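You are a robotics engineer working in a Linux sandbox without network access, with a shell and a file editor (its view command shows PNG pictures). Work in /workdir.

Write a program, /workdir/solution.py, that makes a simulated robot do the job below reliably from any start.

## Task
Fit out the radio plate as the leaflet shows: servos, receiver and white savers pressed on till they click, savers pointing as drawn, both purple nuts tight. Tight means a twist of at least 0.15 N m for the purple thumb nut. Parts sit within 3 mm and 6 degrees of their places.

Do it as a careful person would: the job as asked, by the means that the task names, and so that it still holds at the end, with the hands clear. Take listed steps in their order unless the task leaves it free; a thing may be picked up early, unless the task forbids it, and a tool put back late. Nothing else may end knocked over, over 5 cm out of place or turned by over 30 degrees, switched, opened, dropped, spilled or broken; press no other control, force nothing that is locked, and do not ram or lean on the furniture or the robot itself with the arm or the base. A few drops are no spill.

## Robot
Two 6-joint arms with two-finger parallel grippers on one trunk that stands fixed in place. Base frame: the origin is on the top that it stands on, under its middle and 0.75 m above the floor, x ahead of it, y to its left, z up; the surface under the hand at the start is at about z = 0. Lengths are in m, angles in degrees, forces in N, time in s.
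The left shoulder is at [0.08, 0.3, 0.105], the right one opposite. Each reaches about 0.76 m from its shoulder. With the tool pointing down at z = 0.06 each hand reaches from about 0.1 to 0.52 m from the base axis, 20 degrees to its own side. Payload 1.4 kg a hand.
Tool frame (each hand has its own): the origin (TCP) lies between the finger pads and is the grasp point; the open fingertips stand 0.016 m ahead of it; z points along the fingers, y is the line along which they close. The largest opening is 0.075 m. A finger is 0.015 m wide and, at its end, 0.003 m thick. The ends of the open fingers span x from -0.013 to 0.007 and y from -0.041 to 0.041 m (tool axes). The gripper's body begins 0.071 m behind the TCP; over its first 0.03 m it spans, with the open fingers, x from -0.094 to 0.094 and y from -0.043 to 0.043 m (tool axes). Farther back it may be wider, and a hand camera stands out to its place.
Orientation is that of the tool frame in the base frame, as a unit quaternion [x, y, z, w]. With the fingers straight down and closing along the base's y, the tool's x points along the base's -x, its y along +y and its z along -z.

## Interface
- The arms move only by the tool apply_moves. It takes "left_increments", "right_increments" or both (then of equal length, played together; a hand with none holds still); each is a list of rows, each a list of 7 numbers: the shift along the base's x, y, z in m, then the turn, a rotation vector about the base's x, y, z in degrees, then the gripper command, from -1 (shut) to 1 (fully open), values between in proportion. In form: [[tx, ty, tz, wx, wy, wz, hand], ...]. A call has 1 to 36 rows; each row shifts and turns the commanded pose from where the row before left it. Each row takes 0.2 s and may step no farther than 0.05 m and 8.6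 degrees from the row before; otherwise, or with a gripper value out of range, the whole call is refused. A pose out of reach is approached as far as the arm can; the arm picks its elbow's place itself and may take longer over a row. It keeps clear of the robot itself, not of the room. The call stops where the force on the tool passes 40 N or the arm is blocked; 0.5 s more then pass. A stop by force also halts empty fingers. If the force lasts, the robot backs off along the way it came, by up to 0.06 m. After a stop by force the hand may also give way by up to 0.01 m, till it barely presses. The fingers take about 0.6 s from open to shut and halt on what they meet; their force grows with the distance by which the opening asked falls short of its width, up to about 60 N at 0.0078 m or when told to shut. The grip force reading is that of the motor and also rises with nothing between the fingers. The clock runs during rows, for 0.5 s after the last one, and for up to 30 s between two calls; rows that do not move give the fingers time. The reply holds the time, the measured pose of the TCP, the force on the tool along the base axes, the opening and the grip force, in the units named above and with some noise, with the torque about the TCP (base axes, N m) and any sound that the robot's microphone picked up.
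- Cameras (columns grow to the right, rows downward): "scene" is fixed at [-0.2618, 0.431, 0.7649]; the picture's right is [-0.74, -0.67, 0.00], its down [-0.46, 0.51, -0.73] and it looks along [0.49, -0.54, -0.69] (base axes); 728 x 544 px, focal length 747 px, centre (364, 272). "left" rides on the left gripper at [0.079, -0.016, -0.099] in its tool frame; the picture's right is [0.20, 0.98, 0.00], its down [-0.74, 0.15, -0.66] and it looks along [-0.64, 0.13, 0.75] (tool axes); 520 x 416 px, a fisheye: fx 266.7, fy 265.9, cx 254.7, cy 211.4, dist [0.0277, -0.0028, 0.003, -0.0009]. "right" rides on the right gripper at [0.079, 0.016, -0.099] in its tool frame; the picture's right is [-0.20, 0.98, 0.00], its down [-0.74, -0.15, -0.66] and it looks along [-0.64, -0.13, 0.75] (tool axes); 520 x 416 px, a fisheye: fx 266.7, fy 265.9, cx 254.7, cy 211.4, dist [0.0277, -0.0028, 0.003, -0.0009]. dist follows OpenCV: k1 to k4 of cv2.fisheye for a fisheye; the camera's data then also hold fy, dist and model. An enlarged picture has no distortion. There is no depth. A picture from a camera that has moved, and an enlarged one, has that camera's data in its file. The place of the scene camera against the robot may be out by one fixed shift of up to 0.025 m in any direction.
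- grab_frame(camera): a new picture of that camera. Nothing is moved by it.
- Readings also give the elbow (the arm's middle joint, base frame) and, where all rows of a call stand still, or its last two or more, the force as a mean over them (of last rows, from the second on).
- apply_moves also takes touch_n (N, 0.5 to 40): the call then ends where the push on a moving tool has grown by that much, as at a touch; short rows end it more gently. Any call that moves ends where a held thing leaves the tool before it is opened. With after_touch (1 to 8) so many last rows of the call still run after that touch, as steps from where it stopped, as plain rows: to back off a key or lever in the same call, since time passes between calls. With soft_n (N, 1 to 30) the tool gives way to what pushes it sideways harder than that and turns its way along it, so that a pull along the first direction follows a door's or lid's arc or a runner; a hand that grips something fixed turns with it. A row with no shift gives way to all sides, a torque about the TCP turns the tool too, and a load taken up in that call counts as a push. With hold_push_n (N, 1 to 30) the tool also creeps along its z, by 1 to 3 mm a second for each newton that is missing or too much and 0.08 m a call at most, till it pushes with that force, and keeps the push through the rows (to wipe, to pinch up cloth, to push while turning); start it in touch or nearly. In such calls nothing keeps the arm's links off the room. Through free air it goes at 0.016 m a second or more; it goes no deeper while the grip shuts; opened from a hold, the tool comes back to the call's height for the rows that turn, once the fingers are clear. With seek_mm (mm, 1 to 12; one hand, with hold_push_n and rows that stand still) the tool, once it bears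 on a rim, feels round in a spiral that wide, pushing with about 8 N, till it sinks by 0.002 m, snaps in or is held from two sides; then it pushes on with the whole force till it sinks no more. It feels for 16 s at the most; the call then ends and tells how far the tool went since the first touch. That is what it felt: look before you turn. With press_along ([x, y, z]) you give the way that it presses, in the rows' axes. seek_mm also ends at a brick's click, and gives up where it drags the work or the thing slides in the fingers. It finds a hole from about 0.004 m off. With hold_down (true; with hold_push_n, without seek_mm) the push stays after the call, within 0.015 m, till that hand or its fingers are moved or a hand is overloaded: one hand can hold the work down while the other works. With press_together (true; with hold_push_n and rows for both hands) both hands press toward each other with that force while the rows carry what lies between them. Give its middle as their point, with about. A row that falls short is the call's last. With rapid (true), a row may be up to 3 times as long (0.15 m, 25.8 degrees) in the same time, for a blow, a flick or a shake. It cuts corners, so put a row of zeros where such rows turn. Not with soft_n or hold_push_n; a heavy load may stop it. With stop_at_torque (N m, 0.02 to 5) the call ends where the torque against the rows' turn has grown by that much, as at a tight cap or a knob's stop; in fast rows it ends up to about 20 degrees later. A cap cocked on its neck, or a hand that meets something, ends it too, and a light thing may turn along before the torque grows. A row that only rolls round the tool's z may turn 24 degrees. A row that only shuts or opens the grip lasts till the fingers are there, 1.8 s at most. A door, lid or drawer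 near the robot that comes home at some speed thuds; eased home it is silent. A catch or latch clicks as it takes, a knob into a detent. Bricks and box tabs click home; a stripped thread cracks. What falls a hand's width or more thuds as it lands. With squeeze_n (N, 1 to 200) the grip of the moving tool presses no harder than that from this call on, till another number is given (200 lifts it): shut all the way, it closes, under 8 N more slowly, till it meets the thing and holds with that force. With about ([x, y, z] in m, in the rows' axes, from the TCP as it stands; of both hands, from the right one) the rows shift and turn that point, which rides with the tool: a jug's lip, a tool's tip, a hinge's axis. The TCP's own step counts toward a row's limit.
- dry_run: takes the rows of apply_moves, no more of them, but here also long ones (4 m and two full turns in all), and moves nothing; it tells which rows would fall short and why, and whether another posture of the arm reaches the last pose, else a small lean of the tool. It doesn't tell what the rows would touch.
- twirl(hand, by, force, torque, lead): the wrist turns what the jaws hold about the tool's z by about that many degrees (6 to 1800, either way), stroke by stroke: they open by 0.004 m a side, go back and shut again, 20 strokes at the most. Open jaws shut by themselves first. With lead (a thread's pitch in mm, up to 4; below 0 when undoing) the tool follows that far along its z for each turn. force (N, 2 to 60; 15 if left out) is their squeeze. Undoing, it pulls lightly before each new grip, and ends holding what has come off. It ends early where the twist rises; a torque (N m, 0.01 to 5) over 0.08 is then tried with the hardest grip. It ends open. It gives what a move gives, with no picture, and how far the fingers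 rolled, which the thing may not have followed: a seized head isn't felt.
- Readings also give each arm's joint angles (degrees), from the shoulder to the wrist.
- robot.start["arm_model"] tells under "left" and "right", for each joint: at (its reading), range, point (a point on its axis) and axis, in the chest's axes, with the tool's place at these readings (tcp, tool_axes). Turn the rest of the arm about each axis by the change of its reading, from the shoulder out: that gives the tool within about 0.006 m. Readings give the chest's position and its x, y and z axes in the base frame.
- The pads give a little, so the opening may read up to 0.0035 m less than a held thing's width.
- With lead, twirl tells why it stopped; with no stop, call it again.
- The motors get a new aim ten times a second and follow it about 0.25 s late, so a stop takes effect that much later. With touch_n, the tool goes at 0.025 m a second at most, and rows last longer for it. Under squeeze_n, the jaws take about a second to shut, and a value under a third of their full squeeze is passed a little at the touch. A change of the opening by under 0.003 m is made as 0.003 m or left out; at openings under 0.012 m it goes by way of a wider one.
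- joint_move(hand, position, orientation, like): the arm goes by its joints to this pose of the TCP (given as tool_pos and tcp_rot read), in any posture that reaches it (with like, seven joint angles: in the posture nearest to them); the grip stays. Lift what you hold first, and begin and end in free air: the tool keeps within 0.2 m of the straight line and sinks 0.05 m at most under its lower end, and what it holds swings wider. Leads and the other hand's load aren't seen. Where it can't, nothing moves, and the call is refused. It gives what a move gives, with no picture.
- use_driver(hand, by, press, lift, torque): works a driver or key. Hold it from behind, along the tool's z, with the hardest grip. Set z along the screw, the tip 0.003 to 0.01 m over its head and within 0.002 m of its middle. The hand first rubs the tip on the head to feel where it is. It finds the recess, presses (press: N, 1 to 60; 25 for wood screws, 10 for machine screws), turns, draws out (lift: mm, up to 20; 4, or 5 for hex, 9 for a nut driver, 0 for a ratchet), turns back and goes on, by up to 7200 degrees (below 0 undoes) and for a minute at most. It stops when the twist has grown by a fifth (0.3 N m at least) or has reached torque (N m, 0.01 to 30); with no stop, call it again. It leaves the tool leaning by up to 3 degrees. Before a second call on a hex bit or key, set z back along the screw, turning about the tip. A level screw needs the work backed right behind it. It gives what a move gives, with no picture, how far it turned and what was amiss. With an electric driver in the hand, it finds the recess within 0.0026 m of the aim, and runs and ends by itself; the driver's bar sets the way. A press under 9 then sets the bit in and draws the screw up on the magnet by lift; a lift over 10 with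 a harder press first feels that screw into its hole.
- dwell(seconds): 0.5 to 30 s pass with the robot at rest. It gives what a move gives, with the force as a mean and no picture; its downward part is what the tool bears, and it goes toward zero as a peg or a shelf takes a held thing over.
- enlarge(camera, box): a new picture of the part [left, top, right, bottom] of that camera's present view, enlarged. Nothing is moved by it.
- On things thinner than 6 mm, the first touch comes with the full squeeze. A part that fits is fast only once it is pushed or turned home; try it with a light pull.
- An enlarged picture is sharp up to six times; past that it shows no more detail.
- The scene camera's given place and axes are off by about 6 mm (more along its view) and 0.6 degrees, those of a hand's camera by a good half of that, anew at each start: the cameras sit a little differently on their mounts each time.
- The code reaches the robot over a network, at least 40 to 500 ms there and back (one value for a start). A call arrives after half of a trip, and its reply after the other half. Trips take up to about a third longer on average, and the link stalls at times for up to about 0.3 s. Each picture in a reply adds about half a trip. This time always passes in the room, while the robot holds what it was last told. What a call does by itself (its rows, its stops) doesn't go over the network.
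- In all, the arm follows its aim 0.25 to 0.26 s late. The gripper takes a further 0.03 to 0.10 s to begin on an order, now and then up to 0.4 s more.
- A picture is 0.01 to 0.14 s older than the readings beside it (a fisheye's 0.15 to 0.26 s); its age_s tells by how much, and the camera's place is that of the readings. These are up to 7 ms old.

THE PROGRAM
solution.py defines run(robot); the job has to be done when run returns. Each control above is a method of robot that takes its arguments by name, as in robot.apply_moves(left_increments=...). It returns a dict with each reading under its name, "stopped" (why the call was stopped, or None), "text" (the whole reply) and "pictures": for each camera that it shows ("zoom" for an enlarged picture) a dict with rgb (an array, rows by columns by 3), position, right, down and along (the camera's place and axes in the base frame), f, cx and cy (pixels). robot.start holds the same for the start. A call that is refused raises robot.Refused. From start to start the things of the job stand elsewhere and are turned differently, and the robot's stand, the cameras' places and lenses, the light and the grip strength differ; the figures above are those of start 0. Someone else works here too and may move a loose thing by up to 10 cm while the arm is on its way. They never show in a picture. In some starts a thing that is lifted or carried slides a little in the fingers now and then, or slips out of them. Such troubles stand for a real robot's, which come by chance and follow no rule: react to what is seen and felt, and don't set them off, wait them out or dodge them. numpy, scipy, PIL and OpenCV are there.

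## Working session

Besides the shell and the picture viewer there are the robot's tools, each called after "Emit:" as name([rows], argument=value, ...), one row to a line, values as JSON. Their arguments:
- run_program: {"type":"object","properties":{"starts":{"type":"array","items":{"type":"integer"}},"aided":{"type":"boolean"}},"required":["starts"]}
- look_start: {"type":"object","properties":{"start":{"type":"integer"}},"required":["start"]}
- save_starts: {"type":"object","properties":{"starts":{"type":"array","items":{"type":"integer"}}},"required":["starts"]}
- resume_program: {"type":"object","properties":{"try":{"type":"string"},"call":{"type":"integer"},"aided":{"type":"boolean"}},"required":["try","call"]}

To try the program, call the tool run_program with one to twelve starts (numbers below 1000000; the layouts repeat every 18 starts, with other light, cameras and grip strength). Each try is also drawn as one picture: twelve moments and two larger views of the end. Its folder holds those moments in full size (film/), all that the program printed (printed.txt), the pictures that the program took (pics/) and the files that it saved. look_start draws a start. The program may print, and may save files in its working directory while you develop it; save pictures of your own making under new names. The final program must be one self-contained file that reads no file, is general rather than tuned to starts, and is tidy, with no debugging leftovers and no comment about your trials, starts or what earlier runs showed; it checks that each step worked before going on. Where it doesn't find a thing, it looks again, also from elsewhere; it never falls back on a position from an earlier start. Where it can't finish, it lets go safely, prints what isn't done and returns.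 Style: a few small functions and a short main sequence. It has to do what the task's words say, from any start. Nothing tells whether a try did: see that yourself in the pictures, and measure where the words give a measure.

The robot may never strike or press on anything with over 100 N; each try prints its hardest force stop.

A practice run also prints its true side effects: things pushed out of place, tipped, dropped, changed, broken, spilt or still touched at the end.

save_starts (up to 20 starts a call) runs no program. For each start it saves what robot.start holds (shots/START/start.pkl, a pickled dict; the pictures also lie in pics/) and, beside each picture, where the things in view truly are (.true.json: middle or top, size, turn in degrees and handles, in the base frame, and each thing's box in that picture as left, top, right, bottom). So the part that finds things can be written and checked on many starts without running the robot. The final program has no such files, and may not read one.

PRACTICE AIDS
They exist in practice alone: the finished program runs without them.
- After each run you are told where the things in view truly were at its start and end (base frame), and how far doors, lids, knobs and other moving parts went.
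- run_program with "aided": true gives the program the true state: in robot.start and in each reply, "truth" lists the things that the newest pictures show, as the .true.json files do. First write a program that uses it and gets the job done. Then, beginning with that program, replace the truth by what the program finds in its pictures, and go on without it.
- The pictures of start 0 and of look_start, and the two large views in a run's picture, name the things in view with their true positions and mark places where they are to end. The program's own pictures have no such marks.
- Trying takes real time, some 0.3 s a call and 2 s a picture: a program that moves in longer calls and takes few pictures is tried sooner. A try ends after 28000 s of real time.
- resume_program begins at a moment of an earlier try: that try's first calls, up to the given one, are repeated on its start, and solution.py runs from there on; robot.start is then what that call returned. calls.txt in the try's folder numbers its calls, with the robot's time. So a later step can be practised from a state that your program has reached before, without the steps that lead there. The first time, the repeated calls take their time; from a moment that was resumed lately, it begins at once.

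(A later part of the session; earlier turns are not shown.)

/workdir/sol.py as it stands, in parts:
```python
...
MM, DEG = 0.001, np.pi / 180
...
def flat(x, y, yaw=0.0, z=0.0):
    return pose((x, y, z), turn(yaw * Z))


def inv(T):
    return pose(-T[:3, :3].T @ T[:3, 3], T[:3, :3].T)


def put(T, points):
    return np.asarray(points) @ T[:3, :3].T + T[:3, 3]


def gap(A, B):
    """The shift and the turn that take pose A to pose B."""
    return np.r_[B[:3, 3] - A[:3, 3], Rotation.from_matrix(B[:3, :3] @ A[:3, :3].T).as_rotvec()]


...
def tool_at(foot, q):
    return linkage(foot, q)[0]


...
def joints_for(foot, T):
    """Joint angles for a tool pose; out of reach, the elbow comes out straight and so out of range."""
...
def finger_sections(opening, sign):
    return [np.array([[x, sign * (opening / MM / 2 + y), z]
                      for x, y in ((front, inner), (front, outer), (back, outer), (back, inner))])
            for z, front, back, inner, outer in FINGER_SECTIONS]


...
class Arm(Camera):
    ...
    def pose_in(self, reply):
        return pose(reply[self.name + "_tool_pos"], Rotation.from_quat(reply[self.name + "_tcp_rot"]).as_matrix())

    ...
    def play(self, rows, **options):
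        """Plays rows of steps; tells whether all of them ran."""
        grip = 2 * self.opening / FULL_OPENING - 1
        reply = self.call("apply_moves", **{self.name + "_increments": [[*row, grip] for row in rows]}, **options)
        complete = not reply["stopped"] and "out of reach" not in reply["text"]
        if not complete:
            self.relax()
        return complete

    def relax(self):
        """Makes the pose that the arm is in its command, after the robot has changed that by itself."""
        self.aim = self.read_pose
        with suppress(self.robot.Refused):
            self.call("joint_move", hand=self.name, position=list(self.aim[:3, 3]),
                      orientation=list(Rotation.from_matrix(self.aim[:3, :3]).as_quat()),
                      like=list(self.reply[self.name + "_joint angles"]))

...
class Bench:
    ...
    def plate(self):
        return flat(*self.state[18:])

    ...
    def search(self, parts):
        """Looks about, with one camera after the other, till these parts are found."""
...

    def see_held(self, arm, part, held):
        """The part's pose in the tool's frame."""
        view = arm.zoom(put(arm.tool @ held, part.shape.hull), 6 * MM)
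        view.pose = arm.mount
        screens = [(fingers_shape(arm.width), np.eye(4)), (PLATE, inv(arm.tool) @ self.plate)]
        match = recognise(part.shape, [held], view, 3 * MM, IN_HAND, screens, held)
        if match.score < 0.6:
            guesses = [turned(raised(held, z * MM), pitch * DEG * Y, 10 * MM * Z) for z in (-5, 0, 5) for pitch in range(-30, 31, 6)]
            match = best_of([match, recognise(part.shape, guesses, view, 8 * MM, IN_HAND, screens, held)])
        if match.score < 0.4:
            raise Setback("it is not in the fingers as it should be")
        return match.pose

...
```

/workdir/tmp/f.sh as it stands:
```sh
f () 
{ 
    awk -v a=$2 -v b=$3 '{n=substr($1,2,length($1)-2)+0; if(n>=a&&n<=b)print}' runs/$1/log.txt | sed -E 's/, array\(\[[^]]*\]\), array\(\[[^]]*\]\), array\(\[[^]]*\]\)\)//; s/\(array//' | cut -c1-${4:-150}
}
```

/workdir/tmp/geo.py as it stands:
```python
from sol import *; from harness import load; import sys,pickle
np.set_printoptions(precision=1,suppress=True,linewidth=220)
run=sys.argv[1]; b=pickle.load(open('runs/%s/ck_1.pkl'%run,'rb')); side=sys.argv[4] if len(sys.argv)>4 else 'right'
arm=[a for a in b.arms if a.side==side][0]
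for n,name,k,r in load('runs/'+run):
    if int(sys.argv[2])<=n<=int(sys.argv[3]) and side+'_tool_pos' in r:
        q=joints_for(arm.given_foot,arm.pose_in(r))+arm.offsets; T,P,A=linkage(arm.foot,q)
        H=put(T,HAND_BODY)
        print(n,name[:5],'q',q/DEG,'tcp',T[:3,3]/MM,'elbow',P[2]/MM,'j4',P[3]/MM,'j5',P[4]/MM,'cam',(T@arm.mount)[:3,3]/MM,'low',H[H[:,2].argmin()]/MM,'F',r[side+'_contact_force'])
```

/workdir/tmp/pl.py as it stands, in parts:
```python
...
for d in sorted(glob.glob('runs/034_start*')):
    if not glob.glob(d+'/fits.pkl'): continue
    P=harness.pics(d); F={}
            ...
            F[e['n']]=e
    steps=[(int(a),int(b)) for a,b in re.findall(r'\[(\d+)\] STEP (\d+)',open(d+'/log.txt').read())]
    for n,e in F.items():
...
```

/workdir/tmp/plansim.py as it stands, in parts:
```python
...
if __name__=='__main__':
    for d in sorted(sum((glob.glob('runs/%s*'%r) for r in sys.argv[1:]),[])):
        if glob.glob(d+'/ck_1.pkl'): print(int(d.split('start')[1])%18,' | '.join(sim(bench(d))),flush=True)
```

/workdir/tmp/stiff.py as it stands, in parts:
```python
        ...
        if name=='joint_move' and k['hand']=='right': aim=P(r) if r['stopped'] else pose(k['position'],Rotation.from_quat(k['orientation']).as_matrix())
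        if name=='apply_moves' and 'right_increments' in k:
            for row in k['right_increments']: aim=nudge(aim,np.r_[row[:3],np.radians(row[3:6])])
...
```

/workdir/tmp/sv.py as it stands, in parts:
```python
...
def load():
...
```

```bash
cd /workdir; sed -i 's/a.side==side/a.name==side/' tmp/geo.py; cat > tmp/seat.py <<'E'
"""For each press of a clicking part: where the part stood (by arm readings + last held estimate) against its place."""
from sol import *; from harness import load; import sys,pickle,re,glob
np.set_printoptions(precision=1,suppress=True,linewidth=220)
U=np.r_[[MM]*3,[DEG]*3]
for run in sorted(glob.glob('runs/%s*'%sys.argv[1])):
    L={n:(name,k,r) for n,name,k,r in load(run) if not name.startswith('note')}
    b=pickle.load(open(run+'/ck_1.pkl','rb'))
    last=None
    for line in open(run+'/log.txt'):
        n=int(line[1:line.index(']')]) if line.startswith('[') else None
        if ' OFF ' in line: last=(n,line.split()[2]+line.split()[3],np.array(re.search(r'\[([^\]]*)\] F',line[line.index('OFF'):]).group(1).split(),float))
        if ' press ' in line and last and 'ser' in last[1]:
            m=max(k for k in L if k<last[0] and L[k][0] in('apply_moves','joint_move'))
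            side='right' if 'right_increments' in L[m][1] or L[m][1].get('hand')=='right' else 'left'
            arm=[a for a in b.arms if a.name==side][0]
            def T(k): return tool_at(arm.foot,joints_for(arm.given_foot,arm.pose_in(L[k][2]))+arm.offsets)
            g=gap(T(m),T(n)); R=b.plate[:3,:3].T
            print(run[-7:],n,last[1],side,line.split()[2],'before',last[2],'now',last[2]+np.r_[R@g[:3],R@g[3:]]/U,'SNAP' if 'snap' in L[n][2]['text'] else '', 'F',L[n][2][side+'_contact_force'],'q',(joints_for(arm.given_foot,arm.pose_in(L[n][2]))/DEG).round())
E
./py tmp/seat.py 037 | cut -c1-220
```

```text
start73 139 blueser left 12 before [ 0.1 -0.4 20.  -0.2  0.  -0.5] now [ 0.5  0.2  1.2 -0.4 -0.4 -0.4] SNAP F [0.2, -2.5, 8.8] q [-45.  14. 104.  65.  93.   7.]
start73 184 redserv left 12 before [ 0.1  0.1 19.2  0.2  0.3  0. ] now [ 0.   0.   1.9  0.2 -0.1 -0.1]  F [0.4, -1.4, 9.3] q [-53.  12. 106.  65.  93.  -0.]
start73 185 redserv left 18 before [ 0.1  0.1 19.2  0.2  0.3  0. ] now [ 0.1  0.4  0.9  0.3 -0.2 -0.1] SNAP F [-0.3, -1.5, 7.0] q [-52.  12. 106.  65.  93.  -0.]
start74 109 blueser right 12 before [-1.6  0.8 19.3  0.7  0.7  0.2] now [-2.   0.8  0.1  0.7  0.7  0.2] SNAP F [0.7, -2.9, 6.1] q [ 55.   2. 117.  64.  91.  48.]
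start74 180 redserv right 12 before [-0.1 -0.9 18.1 -0.8  0.3 -0.1] now [-0.8 -0.5  1.2 -0.8  0.2 -0.1] SNAP F [0.7, -0.1, 8.3] q [ 45.  -4. 124.  63.  89.  37.]
start77 138 blueser right 12 before [-0.7 -0.7 20.9 -1.1  0.4 -0.1] now [-1.  -0.4  2.5 -1.3 -0.2 -0. ]  F [1.3, 0.6, 9.2] q [ 37.   7. 112.  61.  88. -45.]
start77 139 blueser right 18 before [-0.7 -0.7 20.9 -1.1  0.4 -0.1] now [-0.7 -0.7  1.2 -1.2  0.1 -0.1] SNAP F [-0.2, -0.9, 8.5] q [ 37.   7. 112.  61.  88. -45.]
start77 184 redserv right 12 before [-0.3 -0.5 19.8 -0.7 -0.4 -0. ] now [-0.3 -0.4  1.9 -1.2 -0.8  0.1]  F [0.2, 1.1, 8.6] q [ 31.  13. 104.  63.  88. -51.]
start77 185 redserv right 18 before [-0.3 -0.5 19.8 -0.7 -0.4 -0. ] now [-0.4 -0.2  0.8 -1.1 -0.7  0.1] SNAP F [0.2, 0.0, 6.7] q [ 31.  13. 104.  62.  88. -51.]
start80 187 blueser right 12 before [ 0.1  1.6 20.6  0.8  0.3 -0.3] now [ 0.7  0.9  0.9  0.6  0.8 -0.4]  F [-0.1, -1.1, 9.0] q [  9.   8. 110.  57.  94.  16.]
start80 188 blueser right 18 before [ 0.1  1.6 20.6  0.8  0.3 -0.3] now [ 0.4  0.6  0.   0.4  0.9 -0.4] SNAP F [2.2, -2.2, 8.2] q [  9.   8. 110.  57.  94.  16.]
start80 266 redserv right 12 before [ 0.2 -1.7 18.3 -0.6 -0.4  0.1] now [ 0.8 -2.  -0.6 -0.8 -0.3  0.1]  F [0.5, -0.7, 8.8] q [ 16.  11. 107.  57.  93.  23.]
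start80 267 redserv right 18 before [ 0.2 -1.7 18.3 -0.6 -0.4  0.1] now [ 0.9 -2.  -0.2 -0.8 -0.2  0.1]  F [0.0, -1.4, 6.8] q [ 16.  11. 107.  57.  93.  23.]
start80 268 redserv right 24 before [ 0.2 -1.7 18.3 -0.6 -0.4  0.1] now [ 0.9 -2.  -0.8 -0.9 -0.   0.1]  F [-0.7, -1.8, 6.4] q [ 16.  11. 107.  57.  93.  24.]
start80 269 redserv right 30 before [ 0.2 -1.7 18.3 -0.6 -0.4  0.1] now [ 0.9 -2.  -0.7 -1.  -0.1  0.1]  F [1.9, -1.2, 8.1] q [ 16.  11. 107.  57.  94.  24.]
start80 281 redserv right 12 before [ 0.  -1.8 18.7 -0.8 -0.3  0.6] now [ 0.3 -1.9 -0.7 -1.1 -0.2  0.5]  F [0.6, -0.3, 9.0] q [ 16.  11. 107.  57.  94.  24.]
start80 282 redserv right 18 before [ 0.  -1.8 18.7 -0.8 -0.3  0.6] now [ 0.3 -2.  -1.3 -1.1 -0.2  0.5]  F [0.2, -1.0, 6.7] q [ 16.  11. 107.  56.  94.  24.]
start80 283 redserv right 24 before [ 0.  -1.8 18.7 -0.8 -0.3  0.6] now [ 0.3 -2.  -1.3 -1.1 -0.2  0.5]  F [0.7, -1.6, 7.2] q [ 16.  11. 107.  56.  94.  24.]
start80 284 redserv right 30 before [ 0.  -1.8 18.7 -0.8 -0.3  0.6] now [ 0.3 -2.  -1.3 -1.1 -0.2  0.5]  F [0.2, -1.4, 6.8] q [ 16.  11. 107.  56.  94.  24.]
start80 331 redserv right 12 before [ 0.6  1.3 19.3 -0.  -0.4  0.2] now [ 1.1  1.1  2.1 -0.2 -0.4  0.1]  F [-0.3, -1.0, 8.6] q [ 15.  14. 103.  61.  92.  23.]
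start80 332 redserv right 18 before [ 0.6  1.3 19.3 -0.  -0.4  0.2] now [ 1.1  1.1  2.  -0.2 -0.3  0.1]  F [-0.4, -1.1, 9.7] q [ 15.  14. 103.  61.  92.  23.]
start80 333 redserv right 24 before [ 0.6  1.3 19.3 -0.  -0.4  0.2] now [ 1.3  0.6  1.  -0.2 -0.3  0.1] SNAP F [0.9, -1.3, 7.2] q [ 15.  14. 103.  61.  92.  23.]
start82 82 blueser right 12 before [-0.2 -1.1 19.7 -1.1 -0.1 -0. ] now [-0.2 -0.7  2.9 -1.2 -0.2  0.1]  F [0.0, 1.3, 12.7] q [ 65. -16. 134.  67.  89. -31.]
start82 83 blueser right 18 before [-0.2 -1.1 19.7 -1.1 -0.1 -0. ] now [ 0.1 -0.9  3.  -1.2 -0.2 -0.2]  F [-0.9, -0.3, 12.3] q [ 64. -16. 134.  67.  89. -31.]
start82 84 blueser right 24 before [-0.2 -1.1 19.7 -1.1 -0.1 -0. ] now [-0.4 -0.7  3.  -1.2 -0.3  0.1]  F [1.1, 0.8, 11.5] q [ 65. -16. 134.  67.  89. -30.]
start82 86 blueser right 30 before [-0.2 -1.1 19.7 -1.1 -0.1 -0. ] now [-0.5 -0.9  3.1 -1.2 -0.   0. ]  F [0.6, 0.3, 7.7] q [ 65. -16. 134.  67.  89. -31.]
start82 101 blueser right 12 before [ 0.1 -0.5 19.8 -1.1 -0.  -0.1] now [-0.1 -0.5  2.8 -1.3 -0.2 -0.1]  F [0.5, 1.2, 11.6] q [ 65. -15. 134.  67.  89. -30.]
start82 102 blueser right 18 before [ 0.1 -0.5 19.8 -1.1 -0.  -0.1] now [-0.1 -0.3  2.8 -1.3 -0.2 -0.1]  F [0.5, 0.0, 10.7] q [ 65. -15. 134.  67.  89. -30.]
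start82 103 blueser right 24 before [ 0.1 -0.5 19.8 -1.1 -0.  -0.1] now [ 0.3 -0.7  2.8 -1.3 -0.2 -0.3]  F [-0.4, -0.2, 12.2] q [ 65. -15. 134.  67.  89. -30.]
start82 105 blueser right 30 before [ 0.1 -0.5 19.8 -1.1 -0.  -0.1] now [-0.2 -0.9  3.1 -1.4 -0.1 -0.3]  F [-0.8, -0.2, 6.6] q [ 65. -15. 134.  67.  89. -30.]
start82 145 blueser right 12 before [-0.5 -1.1 19.6 -1.1  0.5  0. ] now [-0.2 -0.4  1.1 -1.3  0.2 -0.2] SNAP F [-0.3, -0.7, 9.0] q [ 64. -16. 134.  67.  89. -30.]
start82 233 redserv right 12 before [-0.2 -0.7 20.4 -0.9  0.2 -0. ] now [-0.4 -0.3  0.6 -0.9 -0.1 -0.2] SNAP F [0.7, -0.6, 7.8] q [ 55.  -9. 129.  65.  89. -40.]
start83 113 blueser left 12 before [ 0.1  0.1 20.4  0.4  0.4 -0.5] now [ 0.2 -0.1  0.8 -0.2 -0.4 -0.5] SNAP F [1.9, -1.0, 5.5] q [-51.  28.  85.  68.  90. -41.]
start83 177 redserv right 12 before [-0.5  0.  22.3 -0.4 -0.1 -0.1] now [-0.6 -0.4  1.7 -0.3  0.1 -0.2]  F [3.9, 1.2, 9.6] q [46. 19. 97. 65. 89. 51.]
start83 178 redserv right 18 before [-0.5  0.  22.3 -0.4 -0.1 -0.1] now [-0.5 -0.2  0.9 -0.3  0.2 -0.2] SNAP F [1.9, 1.4, 6.9] q [46. 19. 97. 65. 89. 51.]
start84 123 blueser right 12 before [-1.  -1.3 20.7 -0.2  0.8  0.3] now [-1.4 -1.2  3.3 -0.2  0.9  0.2] SNAP F [1.5, 0.5, 6.9] q [ 52.  14. 103.  64.  89.  73.]
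start84 167 redserv right 12 before [-0.4 -0.7 19.1 -1.  -0.8  0.2] now [-0.2 -1.   2.  -0.9 -0.9  0.1]  F [0.6, -0.8, 10.3] q [ 50.   7. 112.  64.  89.  70.]
start84 168 redserv right 18 before [-0.4 -0.7 19.1 -1.  -0.8  0.2] now [-0.2 -0.6  1.1 -0.9 -0.9  0.1] SNAP F [-0.5, -2.4, 7.1] q [ 50.   7. 112.  64.  89.  70.]
start85 168 blueser right 12 before [ 0.1  1.6 20.9  0.9  0.3 -0.2] now [-0.6  1.1  2.1  1.1  0.8 -0.3]  F [-0.7, 1.5, 9.6] q [ 56.  12. 106.  58.  90. -40.]
start85 169 blueser right 18 before [ 0.1  1.6 20.9  0.9  0.3 -0.2] now [-0.3  1.3  1.   1.1  0.8 -0.3] SNAP F [0.3, 1.3, 8.0] q [ 56.  12. 106.  58.  90. -40.]
start85 214 redserv right 12 before [ 0.1  1.3 21.1  0.7  0.5 -0.6] now [-0.2  0.7  2.3  0.9  0.8 -0.8]  F [0.8, -0.1, 9.6] q [ 62.   6. 112.  57.  90. -33.]
start85 215 redserv right 18 before [ 0.1  1.3 21.1  0.7  0.5 -0.6] now [-0.3  1.1  1.6  0.9  0.7 -0.8]  F [-0.8, 0.4, 7.2] q [ 62.   6. 113.  57.  90. -33.]
start85 216 redserv right 24 before [ 0.1  1.3 21.1  0.7  0.5 -0.6] now [-0.4  1.2  1.6  0.9  0.7 -0.8]  F [-0.7, 0.3, 7.4] q [ 62.   6. 112.  57.  90. -33.]
start85 217 redserv right 30 before [ 0.1  1.3 21.1  0.7  0.5 -0.6] now [-0.2  1.   1.7  1.   0.8 -0.6]  F [1.0, -0.4, 9.3] q [ 63.   6. 112.  57.  90. -33.]
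start86 137 blueser right 12 before [-0.4 -0.4 20.9 -0.8 -0.2 -0.3] now [-0.4 -0.   1.8 -0.7 -0.2 -0.3]  F [2.0, 0.9, 9.9] q [ 35.  17. 100.  61.  91.  28.]
start86 138 blueser right 18 before [-0.4 -0.4 20.9 -0.8 -0.2 -0.3] now [-0.6  0.1  0.7 -0.7 -0.1 -0.3]  F [1.0, -0.9, 8.4] q [ 35.  17. 100.  61.  91.  28.]
start86 139 blueser right 24 before [-0.4 -0.4 20.9 -0.8 -0.2 -0.3] now [-0.4  0.2  0.8 -0.7 -0.1 -0.4]  F [1.6, 0.2, 8.4] q [ 35.  17. 100.  61.  91.  28.]
start86 140 blueser right 30 before [-0.4 -0.4 20.9 -0.8 -0.2 -0.3] now [-0.4  0.2  0.7 -0.7 -0.1 -0.4]  F [0.0, -1.0, 7.6] q [ 35.  17. 100.  61.  91.  28.]
start86 157 blueser right 12 before [ 0.  -0.5 20.4 -1.1 -0.  -0.4] now [-0.1 -0.4  1.6 -0.9  0.1 -0.4]  F [1.2, 0.9, 9.6] q [ 35.  17. 100.  61.  91.  28.]
start86 158 blueser right 18 before [ 0.  -0.5 20.4 -1.1 -0.  -0.4] now [-0.2 -0.2  0.5 -0.9  0.1 -0.4]  F [0.6, -1.7, 8.2] q [ 35.  17. 100.  61.  91.  28.]
start86 159 blueser right 24 before [ 0.  -0.5 20.4 -1.1 -0.  -0.4] now [ 0.  -0.   0.5 -0.9  0.1 -0.4]  F [1.5, 1.2, 9.1] q [ 34.  17. 100.  61.  91.  28.]
start86 160 blueser right 30 before [ 0.  -0.5 20.4 -1.1 -0.  -0.4] now [-0.1 -0.1  0.5 -0.8  0.2 -0.4] SNAP F [1.7, 0.8, 8.8] q [ 34.  17. 100.  61.  91.  28.]
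start86 242 redserv right 12 before [-0.2 -0.7 20.3 -0.9 -0.6 -0.6] now [-0.1 -0.3  1.6 -0.8 -0.7 -0.6]  F [1.8, -1.1, 9.0] q [ 28.  14. 103.  62.  91.  21.]
start86 243 redserv right 18 before [-0.2 -0.7 20.3 -0.9 -0.6 -0.6] now [-0.2  0.   0.7 -0.8 -0.7 -0.6] SNAP F [-0.4, -2.2, 6.1] q [ 28.  14. 103.  62.  91.  21.]
start87 166 blueser right 12 before [-0.5  0.  21.9 -0.4  0.2 -0.1] now [-1.1  0.3  0.7 -0.2  0.2 -0.1] SNAP F [4.1, 1.1, 7.6] q [37. 32. 79. 72. 90. 37.]
start87 268 redserv right 12 before [-0.4 -0.  20.2  0.4 -0.1  0.2] now [-1.   0.2  1.8  0.7  0.   0.2]  F [0.3, -0.9, 7.2] q [31. 25. 90. 67. 90. 32.]
start87 269 redserv right 18 before [-0.4 -0.  20.2  0.4 -0.1  0.2] now [-1.   0.2  1.8  0.7  0.   0.2]  F [0.1, -1.6, 7.6] q [31. 25. 90. 67. 90. 32.]
start87 270 redserv right 24 before [-0.4 -0.  20.2  0.4 -0.1  0.2] now [-0.8  0.2  1.8  0.6  0.   0.2]  F [-0.2, -1.2, 7.1] q [31. 25. 90. 67. 90. 32.]
start87 271 redserv right 30 before [-0.4 -0.  20.2  0.4 -0.1  0.2] now [-0.8  0.3  1.8  0.6  0.   0.2]  F [-0.3, -0.1, 7.2] q [31. 25. 90. 67. 90. 32.]
start87 359 redserv right 12 before [-0.5 -0.5 19.8 -0.4  0.2  0.2] now [-0.9 -0.1  2.  -0.2  0.1  0.3]  F [-1.3, -1.7, 6.4] q [31. 26. 89. 68. 90. 32.]
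start87 360 redserv right 18 before [-0.5 -0.5 19.8 -0.4  0.2  0.2] now [-1.  -0.1  1.9 -0.4  0.2  0.2]  F [0.3, -1.4, 6.1] q [31. 26. 89. 68. 90. 32.]
start87 361 redserv right 24 before [-0.5 -0.5 19.8 -0.4  0.2  0.2] now [-0.9 -0.1  1.9 -0.4  0.1  0.2]  F [-1.2, -0.8, 6.0] q [31. 26. 89. 68. 90. 32.]
start87 362 redserv right 30 before [-0.5 -0.5 19.8 -0.4  0.2  0.2] now [-0.8  0.   1.9 -0.2  0.1  0.2]  F [0.9, 0.6, 8.8] q [31. 26. 89. 68. 90. 32.]
start87 401 redserv right 12 before [ 0.3 -0.5 18.4 -0.6  0.3  0.2] now [-0.5 -0.2  2.  -0.3  0.4  0.2]  F [1.3, 0.0, 7.6] q [31. 25. 88. 68. 89. 31.]
start87 402 redserv right 18 before [ 0.3 -0.5 18.4 -0.6  0.3  0.2] now [-0.5  0.3  1.  -0.1  0.4  0.2] SNAP F [1.3, -0.2, 6.4] q [31. 25. 89. 68. 89. 31.]
start88 87 blueser right 12 before [ 0.   1.  20.7  0.7  0.5 -0.3] now [ 0.   0.2  1.   1.1  0.7 -0.3] SNAP F [0.9, 1.1, 4.8] q [ 54.  18.  99.  63.  88. -37.]
start88 155 redserv right 12 before [ 0.2  1.5 21.6  1.1  0.6 -0.4] now [ 0.   0.8  2.5  1.2  1.  -0.3]  F [-1.1, 0.5, 8.6] q [ 60.  13. 105.  61.  89. -31.]
start88 156 redserv right 18 before [ 0.2  1.5 21.6  1.1  0.6 -0.4] now [-0.   0.7  1.6  1.3  1.1 -0.3]  F [-0.7, -0.8, 8.2] q [ 60.  13. 105.  61.  89. -31.]
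start88 157 redserv right 24 before [ 0.2  1.5 21.6  1.1  0.6 -0.4] now [-0.4  1.   1.6  1.3  1.1 -0.3]  F [-0.6, -0.9, 7.8] q [ 60.  13. 105.  61.  89. -31.]
start88 158 redserv right 30 before [ 0.2  1.5 21.6  1.1  0.6 -0.4] now [-0.4  1.   1.6  1.3  1.1 -0.3]  F [-0.4, 0.1, 5.5] q [ 60.  13. 105.  61.  89. -31.]
start88 172 redserv right 12 before [ 0.3  1.5 20.9  1.3  0.2 -0.4] now [-0.1  1.1  2.4  1.5  0.4 -0.6]  F [0.7, 1.1, 9.1] q [ 60.  13. 105.  61.  88. -31.]
start88 173 redserv right 18 before [ 0.3  1.5 20.9  1.3  0.2 -0.4] now [-0.1  0.8  1.4  1.5  0.5 -0.4] SNAP F [1.4, 2.2, 8.9] q [ 60.  13. 105.  61.  88. -31.]
start89 172 blueser right 12 before [ 0.3  0.5 20.2  1.6  0.2 -0.1] now [ 0.6 -0.1  1.1  2.2  0.6 -0.1] SNAP F [1.0, 2.3, 6.8] q [ 30.  14. 105.  63.  91. -70.]
start89 234 redserv right 12 before [-0.5  0.  20.  -0.  -0.2 -0. ] now [-0.4  0.1  0.2  0.  -0.  -0.1] SNAP F [0.4, -2.6, 7.0] q [ 16.   1. 120.  62.  90.  96.]
```

```bash
cd /workdir; cat > tmp/tr.py <<'E'
from sol import *; from harness import load; import sys
np.set_printoptions(precision=2,suppress=True,linewidth=220)
run=sys.argv[1]; a,b=int(sys.argv[2]),int(sys.argv[3]); keys=tuple(sys.argv[4:])
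for n,name,k,r in load('runs/'+run):
    if a<=n<=b:
        print(n,name,[(t['name'][:10],t['centre'],t['yaw'],t['tilt']) for t in r.get('truth',[]) if any(x in t['name'] for x in keys)], [l for l in r.get('text','').split('\n') if l.startswith('heard')])
E
./py tmp/tr.py 037_start85 209 222 red plate | cut -c1-250; ./py - <<'E'
from harness import load
L=load('runs/037_start85'); print(L[0][3]['truth'][0]); print([t['name'] for t in L[0][3]['truth']])
E
```

```text
209 enlarge [('radio plat', [0.183, -0.081, 0.045], -175.0, 0), ('red servo', [0.212, -0.078, 0.066], -175.0, 1)] []
210 apply_moves [('radio plat', [0.183, -0.081, 0.045], -175.0, 0), ('red servo', [0.213, -0.078, 0.058], -175.0, 1)] []
211 enlarge [('radio plat', [0.183, -0.081, 0.045], -175.0, 0), ('red servo', [0.212, -0.078, 0.058], -175.0, 1)] []
212 enlarge [('radio plat', [0.183, -0.081, 0.045], -175.0, 0), ('red servo', [0.212, -0.078, 0.058], -175.0, 1)] []
213 apply_moves [('radio plat', [0.183, -0.081, 0.045], -175.0, 0), ('red servo', [0.213, -0.078, 0.039], -175.0, 1)] []
214 apply_moves [('radio plat', [0.183, -0.081, 0.045], -175.0, 0), ('red servo', [0.213, -0.078, 0.039], -175.0, 1)] []
215 apply_moves [('radio plat', [0.183, -0.081, 0.045], -175.0, 0), ('red servo', [0.212, -0.078, 0.039], -175.0, 1)] []
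216 apply_moves [('radio plat', [0.183, -0.081, 0.045], -175.0, 0), ('red servo', [0.212, -0.078, 0.039], -175.0, 1)] []
217 apply_moves [('radio plat', [0.183, -0.081, 0.045], -175.0, 0), ('red servo', [0.212, -0.078, 0.039], -175.0, 1)] []
218 apply_moves [('radio plat', [0.185, -0.076, 0.058], -175.0, 2), ('red servo', [0.215, -0.074, 0.052], -176.0, 1)] ['heard: snap']
219 apply_moves [('radio plat', [0.187, -0.075, 0.052], -174.0, 1), ('red servo', [0.217, -0.072, 0.046], -175.0, 1)] []
220 apply_moves [('radio plat', [0.187, -0.075, 0.056], -174.0, 1), ('red servo', [0.217, -0.072, 0.05], -175.0, 1)] []
221 apply_moves [('radio plat', [0.186, -0.074, 0.06], -174.0, 2), ('red servo', [0.216, -0.071, 0.054], -175.0, 2)] []
222 apply_moves [('radio plat', [0.187, -0.074, 0.061], -174.0, 2), ('red servo', [0.217, -0.071, 0.055], -175.0, 2)] []
{'name': 'radio plate', 'centre': [0.183, -0.081, 0.045], 'size': [0.2, 0.096, 0.09], 'yaw': -175.0, 'tilt': 0, 'foot_top_z': [0.0, 0.09]}
['radio plate', 'orange battery pack', 'yellow battery bar', 'blue servo', 'white servo saver', 'red servo', 'white servo saver', 'green receiver', 'purple thumb nut', 'purple thumb nut', 'intake trumpet', 'intake trumpet', 'intake trumpet', 'brass thumb nut', 'cylinder head', 'brass thumb nut']
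```

```bash
cd /workdir; cat > tmp/seat2.py <<'E'
from sol import *; from harness import load; import sys,pickle,re,glob
np.set_printoptions(precision=1,suppress=True,linewidth=220)
for run in sorted(glob.glob('runs/%s*'%sys.argv[1])):
    L={n:(name,k,r) for n,name,k,r in load(run) if not name.startswith('note')}
    last=None; out=''
    for line in open(run+'/log.txt'):
        n=int(line[1:line.index(']')]) if line.startswith('[') else None
        if ' OFF ' in line: last=line.split()[2]
        if ' press ' in line and last in sys.argv[2:]:
            T=L[n][2].get('truth',[]); P=[t for t in T if 'plate' in t['name']]; S=[t for t in T if t['name'].startswith(last)]
            if P and S:
                Pp=flat(*P[0]['centre'][:2],P[0]['yaw']*DEG)
                c=min((put(inv(Pp),s['centre'])/MM for s in S),key=lambda c:abs(c[1]+10)+abs(c[2]-55)+(abs(c[0]+30)<20)*-10)
                f=line.split()[2]
                if f=='12': out+='\n%s %d %s '%(run[-2:],n,last)
                out+=' %s:(%.0f %.0f %.0f)%s'%(f,*c,'SNAP' if 'snap' in L[n][2]['text'] else '')
    print(out,end='')
E
./py tmp/seat2.py 037 blue red green white
```

```text
73 139 blue  12:(-75 -0 38)SNAP
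73 184 red  12:(-31 -0 39) 18:(-31 -0 38)SNAP
73 218 green  12:(14 0 52)SNAP
73 416 white  12:(-75 -18 62)SNAP
73 439 white  12:(-30 -18 62)SNAP
74 109 blue  12:(-74 -1 38)SNAP
74 180 red  12:(-30 -1 38)SNAP
74 208 green  12:(14 -0 52)SNAP
74 376 white  12:(-74 -20 62)SNAP
74 404 white  12:(-30 -19 62)SNAP
77 138 blue  12:(-73 -1 39) 18:(-73 -1 38)SNAP
77 184 red  12:(-30 -1 39) 18:(-30 -1 38)SNAP
77 230 green  12:(14 -0 53) 18:(14 -0 52)SNAP
77 392 white  12:(-73 -19 62)SNAP
77 477 white  12:(-30 -19 62)SNAP
80 187 blue  12:(-74 1 39) 18:(-74 1 38)SNAP
80 266 red  12:(-30 1 39) 18:(-30 1 39) 24:(-30 1 39) 30:(-30 1 39)
80 281 red  12:(-30 1 39) 18:(-30 1 38) 24:(-30 1 38) 30:(-30 1 38)
80 331 red  12:(-30 1 39) 18:(-30 1 39) 24:(-30 -0 38)SNAP
80 364 green  12:(14 -0 52)SNAP
82 82 blue  12:(-75 -1 40) 18:(-75 -1 40) 24:(-75 -1 40) 30:(-75 -1 40)
82 101 blue  12:(-75 -1 40) 18:(-75 -1 40) 24:(-75 -1 40) 30:(-75 -1 40)
82 145 blue  12:(-75 0 38)SNAP
82 233 red  12:(-30 0 38)SNAP
82 266 green  12:(14 0 52)SNAP
82 462 white  12:(-74 -19 62)SNAP
82 510 white  12:(-31 -18 62)SNAP
83 113 blue  12:(-74 1 38)SNAP
83 177 red  12:(-30 -0 39) 18:(-30 1 38)SNAP
83 206 green  12:(14 -0 52)SNAP
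83 368 white  12:(-74 -17 62)SNAP
83 406 white  12:(-31 -18 62)SNAP
84 123 blue  12:(-74 -0 38)SNAP
84 167 red  12:(-30 -0 39) 18:(-30 -0 38)SNAP
84 199 green  12:(14 -0 52)SNAP
84 382 white  12:(-74 -19 62)SNAP
84 414 white  12:(-30 -19 62)SNAP
85 168 blue  12:(-74 0 39) 18:(-73 -1 38)SNAP
85 214 red  12:(-30 -0 39) 18:(-29 -0 39) 24:(-29 -0 39) 30:(-29 -0 39)
86 137 blue  12:(-74 -0 39) 18:(-74 -0 38) 24:(-74 -0 38) 30:(-74 -0 38)
86 157 blue  12:(-74 -0 39) 18:(-74 -0 38) 24:(-74 -0 38) 30:(-74 -0 38)SNAP
86 242 red  12:(-30 -0 39) 18:(-30 -0 38)SNAP
86 289 green  12:(14 -0 52)SNAP
86 505 white  12:(-74 -19 62)SNAP
86 637 white  12:(-30 -18 62)SNAP
87 166 blue  12:(-74 1 38)SNAP
87 268 red  12:(-30 0 39) 18:(-30 0 39) 24:(-30 0 39) 30:(-30 0 39)
87 359 red  12:(-30 0 39) 18:(-30 0 39) 24:(-30 0 39) 30:(-30 0 39)
87 401 red  12:(-30 0 39) 18:(-30 0 38)SNAP
87 430 green  12:(14 0 52)SNAP
88 87 blue  12:(-74 1 38)SNAP
88 155 red  12:(-30 1 39) 18:(-30 1 38) 24:(-30 1 38) 30:(-30 1 38)
88 172 red  12:(-30 1 39) 18:(-30 1 38)SNAP
88 200 green  12:(14 0 52)SNAP
88 403 white  12:(-74 -17 62)SNAP
88 431 white  12:(-30 -17 62)SNAP
89 172 blue  12:(-73 -0 38)SNAP
89 234 red  12:(-30 -1 38)SNAP
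89 268 green  12:(14 -0 52)SNAP
89 420 white  12:(-73 -19 62)SNAP
89 467 white  12:(-30 -19 62)SNAP
```

```bash
cd /workdir; cat > tmp/seat3.py <<'E'
from sol import *; from harness import load; import sys,pickle,re,glob
np.set_printoptions(precision=1,suppress=True,linewidth=220)
def fits(run):
    out=[]
    with open(run+'/fits.pkl','rb') as f:
        while True:
            try: out.append(pickle.load(f))
            except EOFError: return out
for run in sorted(glob.glob('runs/%s*'%sys.argv[1])):
    L={n:(name,k,r) for n,name,k,r in load(run) if not name.startswith('note')}
    F=[f for f in fits(run) if f['what']=='see_held']
    last=None; out=''
    for line in open(run+'/log.txt'):
        n=int(line[1:line.index(']')]) if line.startswith('[') else None
        if ' OFF ' in line: last=line.split()[2]
        if ' press ' in line and last in sys.argv[2:]:
            f=line.split()[2]
            if f=='12':
                for back in (-1,-2):
                    h=[x for x in F if x['n']<n][back]
                    tips=np.vstack([finger_sections(h['width'],s)[0] for s in (1,-1)])*MM
                    p=put(inv(h['pose']),tips)/MM
                    if back==-1: out+='\n%s %d %s '%(run[-2:],n,last)
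                    out+='low %.1f y %.1f tilt %.0f| '%(p[:,2].min(),p[:,1].mean(),np.degrees(np.arccos(-h['pose'][2,2])))
            out+=' %s%s'%(f,'SNAP' if 'snap' in L[n][2]['text'] else '')
    print(out,end='')
E
./py tmp/seat3.py 037 blue red green
```

```text
73 139 blue low 28.2 y 2.9 tilt 0| low 28.5 y 2.6 tilt 1|  12SNAP
73 184 red low 28.8 y 0.7 tilt 1| low 28.8 y 0.7 tilt 1|  12 18SNAP
73 218 green low 8.4 y 0.0 tilt 1| low 8.0 y -0.0 tilt 1|  12SNAP
74 109 blue low 27.9 y 2.3 tilt 3| low 27.9 y 2.4 tilt 3|  12SNAP
74 180 red low 27.9 y 3.9 tilt 1| low 28.2 y 3.6 tilt 1|  12SNAP
74 208 green low 9.5 y 0.1 tilt 1| low 9.6 y 0.1 tilt 0|  12SNAP
77 138 blue low 26.2 y 4.3 tilt 1| low 26.6 y 3.8 tilt 2|  12 18SNAP
77 184 red low 28.5 y 3.1 tilt 1| low 28.7 y 2.8 tilt 1|  12 18SNAP
77 230 green low 8.6 y -0.0 tilt 1| low 9.3 y 0.0 tilt 0|  12 18SNAP
80 187 blue low 28.7 y -1.1 tilt 2| low 31.0 y 0.8 tilt 1|  12 18SNAP
80 266 red low 27.9 y 1.3 tilt 1| low 26.9 y 0.5 tilt 1|  12 18 24 30
80 281 red low 28.4 y 1.5 tilt 1| low 27.3 y 0.5 tilt 2|  12 18 24 30
80 331 red low 29.1 y -1.7 tilt 2| low 28.5 y -2.2 tilt 1|  12 18 24SNAP
80 364 green low 8.4 y 0.9 tilt 12| low 8.3 y 0.7 tilt 12|  12SNAP
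82 82 blue low 23.9 y 1.2 tilt 0| low 24.3 y 0.7 tilt 1|  12 18 24 30
82 101 blue low 23.9 y 1.2 tilt 0| low 24.3 y 0.7 tilt 1|  12 18 24 30
82 145 blue low 27.6 y 1.6 tilt 0| low 28.2 y 1.1 tilt 1|  12SNAP
82 233 red low 26.5 y 3.3 tilt 1| low 26.7 y 3.1 tilt 1|  12SNAP
82 266 green low 7.6 y -0.1 tilt 1| low 7.8 y -0.0 tilt 1|  12SNAP
83 113 blue low 28.7 y 2.6 tilt 0| low 28.7 y 2.6 tilt 0|  12SNAP
83 177 red low 28.1 y 1.8 tilt 0| low 28.5 y 1.5 tilt 0|  12 18SNAP
83 206 green low 10.1 y 2.2 tilt 13| low 9.7 y 2.6 tilt 13|  12SNAP
84 123 blue low 26.4 y 2.7 tilt 1| low 26.5 y 2.7 tilt 1|  12SNAP
84 167 red low 26.8 y 2.6 tilt 1| low 27.2 y 2.2 tilt 1|  12 18SNAP
84 199 green low 9.8 y -0.5 tilt 1| low 9.6 y -0.7 tilt 1|  12SNAP
85 168 blue low 26.4 y -1.2 tilt 2| low 27.9 y 0.2 tilt 1|  12 18SNAP
85 214 red low 25.1 y -0.1 tilt 2| low 26.7 y 1.4 tilt 1|  12 18 24 30
86 137 blue low 26.0 y 4.1 tilt 1| low 26.5 y 3.7 tilt 0|  12 18 24 30
86 157 blue low 26.0 y 4.1 tilt 1| low 26.6 y 3.6 tilt 0|  12 18 24 30SNAP
86 242 red low 28.5 y 1.7 tilt 1| low 28.9 y 1.3 tilt 1|  12 18SNAP
86 289 green low 8.9 y 0.1 tilt 1| low 9.0 y 0.1 tilt 1|  12SNAP
87 166 blue low 29.1 y 1.4 tilt 1| low 29.3 y 1.1 tilt 1|  12SNAP
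87 268 red low 25.0 y 0.7 tilt 1| low 25.0 y 0.6 tilt 1|  12 18 24 30
87 359 red low 24.9 y 0.8 tilt 1| low 24.8 y 0.6 tilt 1|  12 18 24 30
87 401 red low 27.9 y 2.3 tilt 0| low 28.0 y 2.2 tilt 1|  12 18SNAP
87 430 green low 8.7 y -0.4 tilt 1| low 8.7 y -0.5 tilt 1|  12SNAP
88 87 blue low 27.3 y 1.5 tilt 2| low 28.7 y 2.6 tilt 1|  12SNAP
88 155 red low 25.5 y 0.1 tilt 2| low 27.0 y 1.3 tilt 1|  12 18 24 30
88 172 red low 25.5 y 0.1 tilt 2| low 26.9 y 1.3 tilt 1|  12 18SNAP
88 200 green low 9.4 y 0.3 tilt 0| low 9.5 y 0.3 tilt 0|  12SNAP
89 172 blue low 26.2 y 1.4 tilt 1| low 27.5 y 2.7 tilt 1|  12SNAP
89 234 red low 26.8 y 2.1 tilt 1| low 26.9 y 2.0 tilt 1|  12SNAP
89 268 green low 12.2 y 0.1 tilt 1| low 12.1 y 0.2 tilt 1|  12SNAP
```

```bash
cd /workdir; . tmp/f.sh; f 037_start80 1 140 | grep -v -E "see_plate|^\[[0-9]+\] loose" | cut -c1-130 | head -90; ./py tmp/tr.py 037_start80 0 0 "" | cut -c1-1500
```

```text
[3] find_plate score 0.68/492 [ 334.6 -188.5   81.6] 10.2s
[10] find_mount score 0.68/752 [ 75.1  15.8 -97.1] 8.4s
[25] identify blue servo [ 331.2 -390.7   10. ] 0.77/277
[25] identify score 0.77/277 blue servo 3.1s
[26] identify red servo [ 453.8 -200.6   10. ] 0.72/299
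[26] identify score 0.72/299 red servo 3.2s
[27] identify orange battery [407.2  54.7  10. ] 0.17/183
[28] identify orange battery [ 156.1 -357.1   10. ] 0.70/183
[28] identify score 0.70/183 orange battery 3.0s
[29] identify yellow bar [463.6  30.2  10. ] 0.14/268
[30] identify yellow bar [464.1  95.5  10. ] 0.12/142
[30] identify score 0.14/268 yellow bar 4.3s
[31] identify purple nut [ 475.9 -426.3   10. ] 0.85/177
[31] identify score 0.85/177 purple nut 1.8s
[32] identify purple nut [ 358.6 -605.8   10. ] 0.72/177
[32] identify score 0.72/177 purple nut 1.7s
[33] identify white saver [ 235.7 -179.1   10. ] 0.59/232
[34] identify white saver [ 417.7 -338.7   10. ] 0.61/232
[35] identify white saver [682.7 -53.9  10. ] 0.14/233
[36] identify white saver [ -30.6 -432.5   10. ] 0.01/230
[36] identify score 0.61/232 white saver 10.9s
[37] identify white saver [ 235.7 -179.1   10. ] 0.60/232
[38] identify white saver [682.7 -53.9  10. ] 0.15/229
[39] identify white saver [ -30.6 -432.5   10. ] 0.01/235
[40] identify white saver [ 170.5 -404.7   10. ] 0.20/206
[40] identify score 0.60/232 white saver 10.5s
[43] identify yellow bar [465.8  38.6  10. ] 0.16/240
[43] identify score 0.16/240 yellow bar 2.2s
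[46] identify green receiver [ 451.8 -591.4   10. ] 0.79/250
[46] identify score 0.79/250 green receiver 2.2s
[50] identify yellow bar [464.2  95.3  10. ] 0.10/206
[51] identify yellow bar [463.5  30.4  10. ] 0.15/268
[51] identify score 0.15/268 yellow bar 4.0s
[54] identify yellow bar [470.2  33.9  10. ] 0.16/268
[55] identify yellow bar [471.3  99.   10. ] 0.16/233
[55] identify score 0.16/268 yellow bar 3.8s
[57] identify yellow bar [464.1  95.1  10. ] 0.10/211
[58] identify yellow bar [463.7  30.4  10. ] 0.15/268
[58] identify score 0.15/268 yellow bar 3.4s
[62] identify yellow bar [463.7  30.3  10. ] 0.15/268
[63] identify yellow bar [464.4  95.2  10. ] 0.09/204
[63] identify score 0.15/268 yellow bar 3.2s
[67] identify yellow bar [464.1  95.4  10. ] 0.11/211
[68] identify yellow bar [463.7  30.3  10. ] 0.15/268
[68] identify score 0.15/268 yellow bar 3.5s
[71] identify yellow bar [472.7  33.4  10. ] 0.18/256
[71] identify score 0.18/256 yellow bar 2.5s
[73] identify yellow bar [464.2  95.3  10. ] 0.10/207
[74] identify yellow bar [463.8  30.3  10. ] 0.15/268
[74] identify score 0.15/268 yellow bar 4.5s
[77] identify yellow bar [ 204.2 -547.4   10. ] 0.13/268
[77] identify score 0.13/268 yellow bar 1.7s
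[79] identify yellow bar [463.9  95.3  10. ] 0.10/216
[80] identify yellow bar [463.7  30.2  10. ] 0.16/268
[80] identify score 0.16/268 yellow bar 3.4s
[86] find_mount score 0.71/765 [ 77.2 -15.8 -99.8] 7.1s
[102] identify orange battery [404.9  69.6  10. ] 0.21/183
[102] identify score 0.21/183 orange battery 2.0s
[103] identify yellow bar [467.  100.2  10. ] 0.14/268
[104] identify yellow bar [466.4  35.5  10. ] 0.14/268
[104] identify score 0.14/268 yellow bar 2.9s
[106] identify orange battery [ 156.2 -357.6   10. ] 0.70/183
[106] identify score 0.70/183 orange battery 1.2s
[109] identify red servo [604.3 118.7  10. ] 0.47/248
[109] identify score 0.47/248 red servo 3.0s
[111] identify red servo [ 454.  -200.4   10. ] 0.71/298
[111] identify score 0.71/298 red servo 2.1s
[114] identify yellow bar [474.7  26.7  10. ] 0.25/267
[114] identify score 0.25/267 yellow bar 1.7s
[116] identify yellow bar [463.6  30.1  10. ] 0.14/267
[117] identify yellow bar [464.2  95.1  10. ] 0.11/203
[117] identify score 0.14/267 yellow bar 3.1s
[120] identify orange battery [409.  -53.5  10. ] 0.20/180
[121] identify orange battery [405.2   0.9  10. ] 0.14/183
[122] identify orange battery [410.2  55.5  10. ] 0.12/158
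[122] identify score 0.20/180 orange battery 5.0s
[123] identify yellow bar [467.3  32.   10. ] 0.11/268
[123] identify score 0.11/268 yellow bar 1.8s
[125] identify orange battery [ 156.5 -357.7   10. ] 0.71/183
[125] identify score 0.71/183 orange battery 1.8s
[126] identify yellow bar [464.6  97.3  10. ] 0.25/144
[126] identify score 0.25/144 yellow bar 1.3s
[127] identify purple nut [ 359.1 -602.8   10. ] 0.58/177
[127] identify score 0.58/177 purple nut 1.3s
[130] identify yellow bar [469.6  35.7  10. ] 0.16/268
[130] identify score 0.16/268 yellow bar 1.8s
[132] identify yellow bar [463.9  29.8  10. ] 0.13/268
[132] identify score 0.13/268 yellow bar 1.4s
[132] CHECKPOINT 1
[132] FOUND blue servo [ -7.  -15.6  -0.3] yaw -110
0 start [('radio plat', [0.348, -0.185, 0.045], 82.0, 0), ('orange bat', [0.164, -0.349, 0.015], -145.0, 0), ('yellow bat', [0.188, -0.531, 0.004], -100.0, 0), ('blue servo', [0.336, -0.376, 0.01], 18.0, 90), ('white serv', [0.428, -0.325, 0.006], 67.0, 0), ('red servo', [0.461, -0.187, 0.01], 59.0, 90), ('white serv', [0.245, -0.164, 0.006], 92.0, 0), ('green rece', [0.458, -0.572, 0.009], 74.0, 0), ('purple thu', [0.364, -0.588, 0.008], -172.0, 0), ('purple thu', [0.481, -0.409, 0.008], -31.0, 0), ('camshaft', [0.45, 0.27, 0.019], -90.0, 0), ('engine cra', [0.345, 0.27, 0.07], -90.0, 0), ('crankshaft', [0.487, 0.269, 0.025], -90.0, 0), ('wooden sha', [0.47, 0.27, 0.015], -90.0, 0), ('intake tru', [0.405, 0.125, 0.021], -90.0, 0), ('cam cover', [0.47, 0.48, 0.012], -90.0, 0)] []
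```

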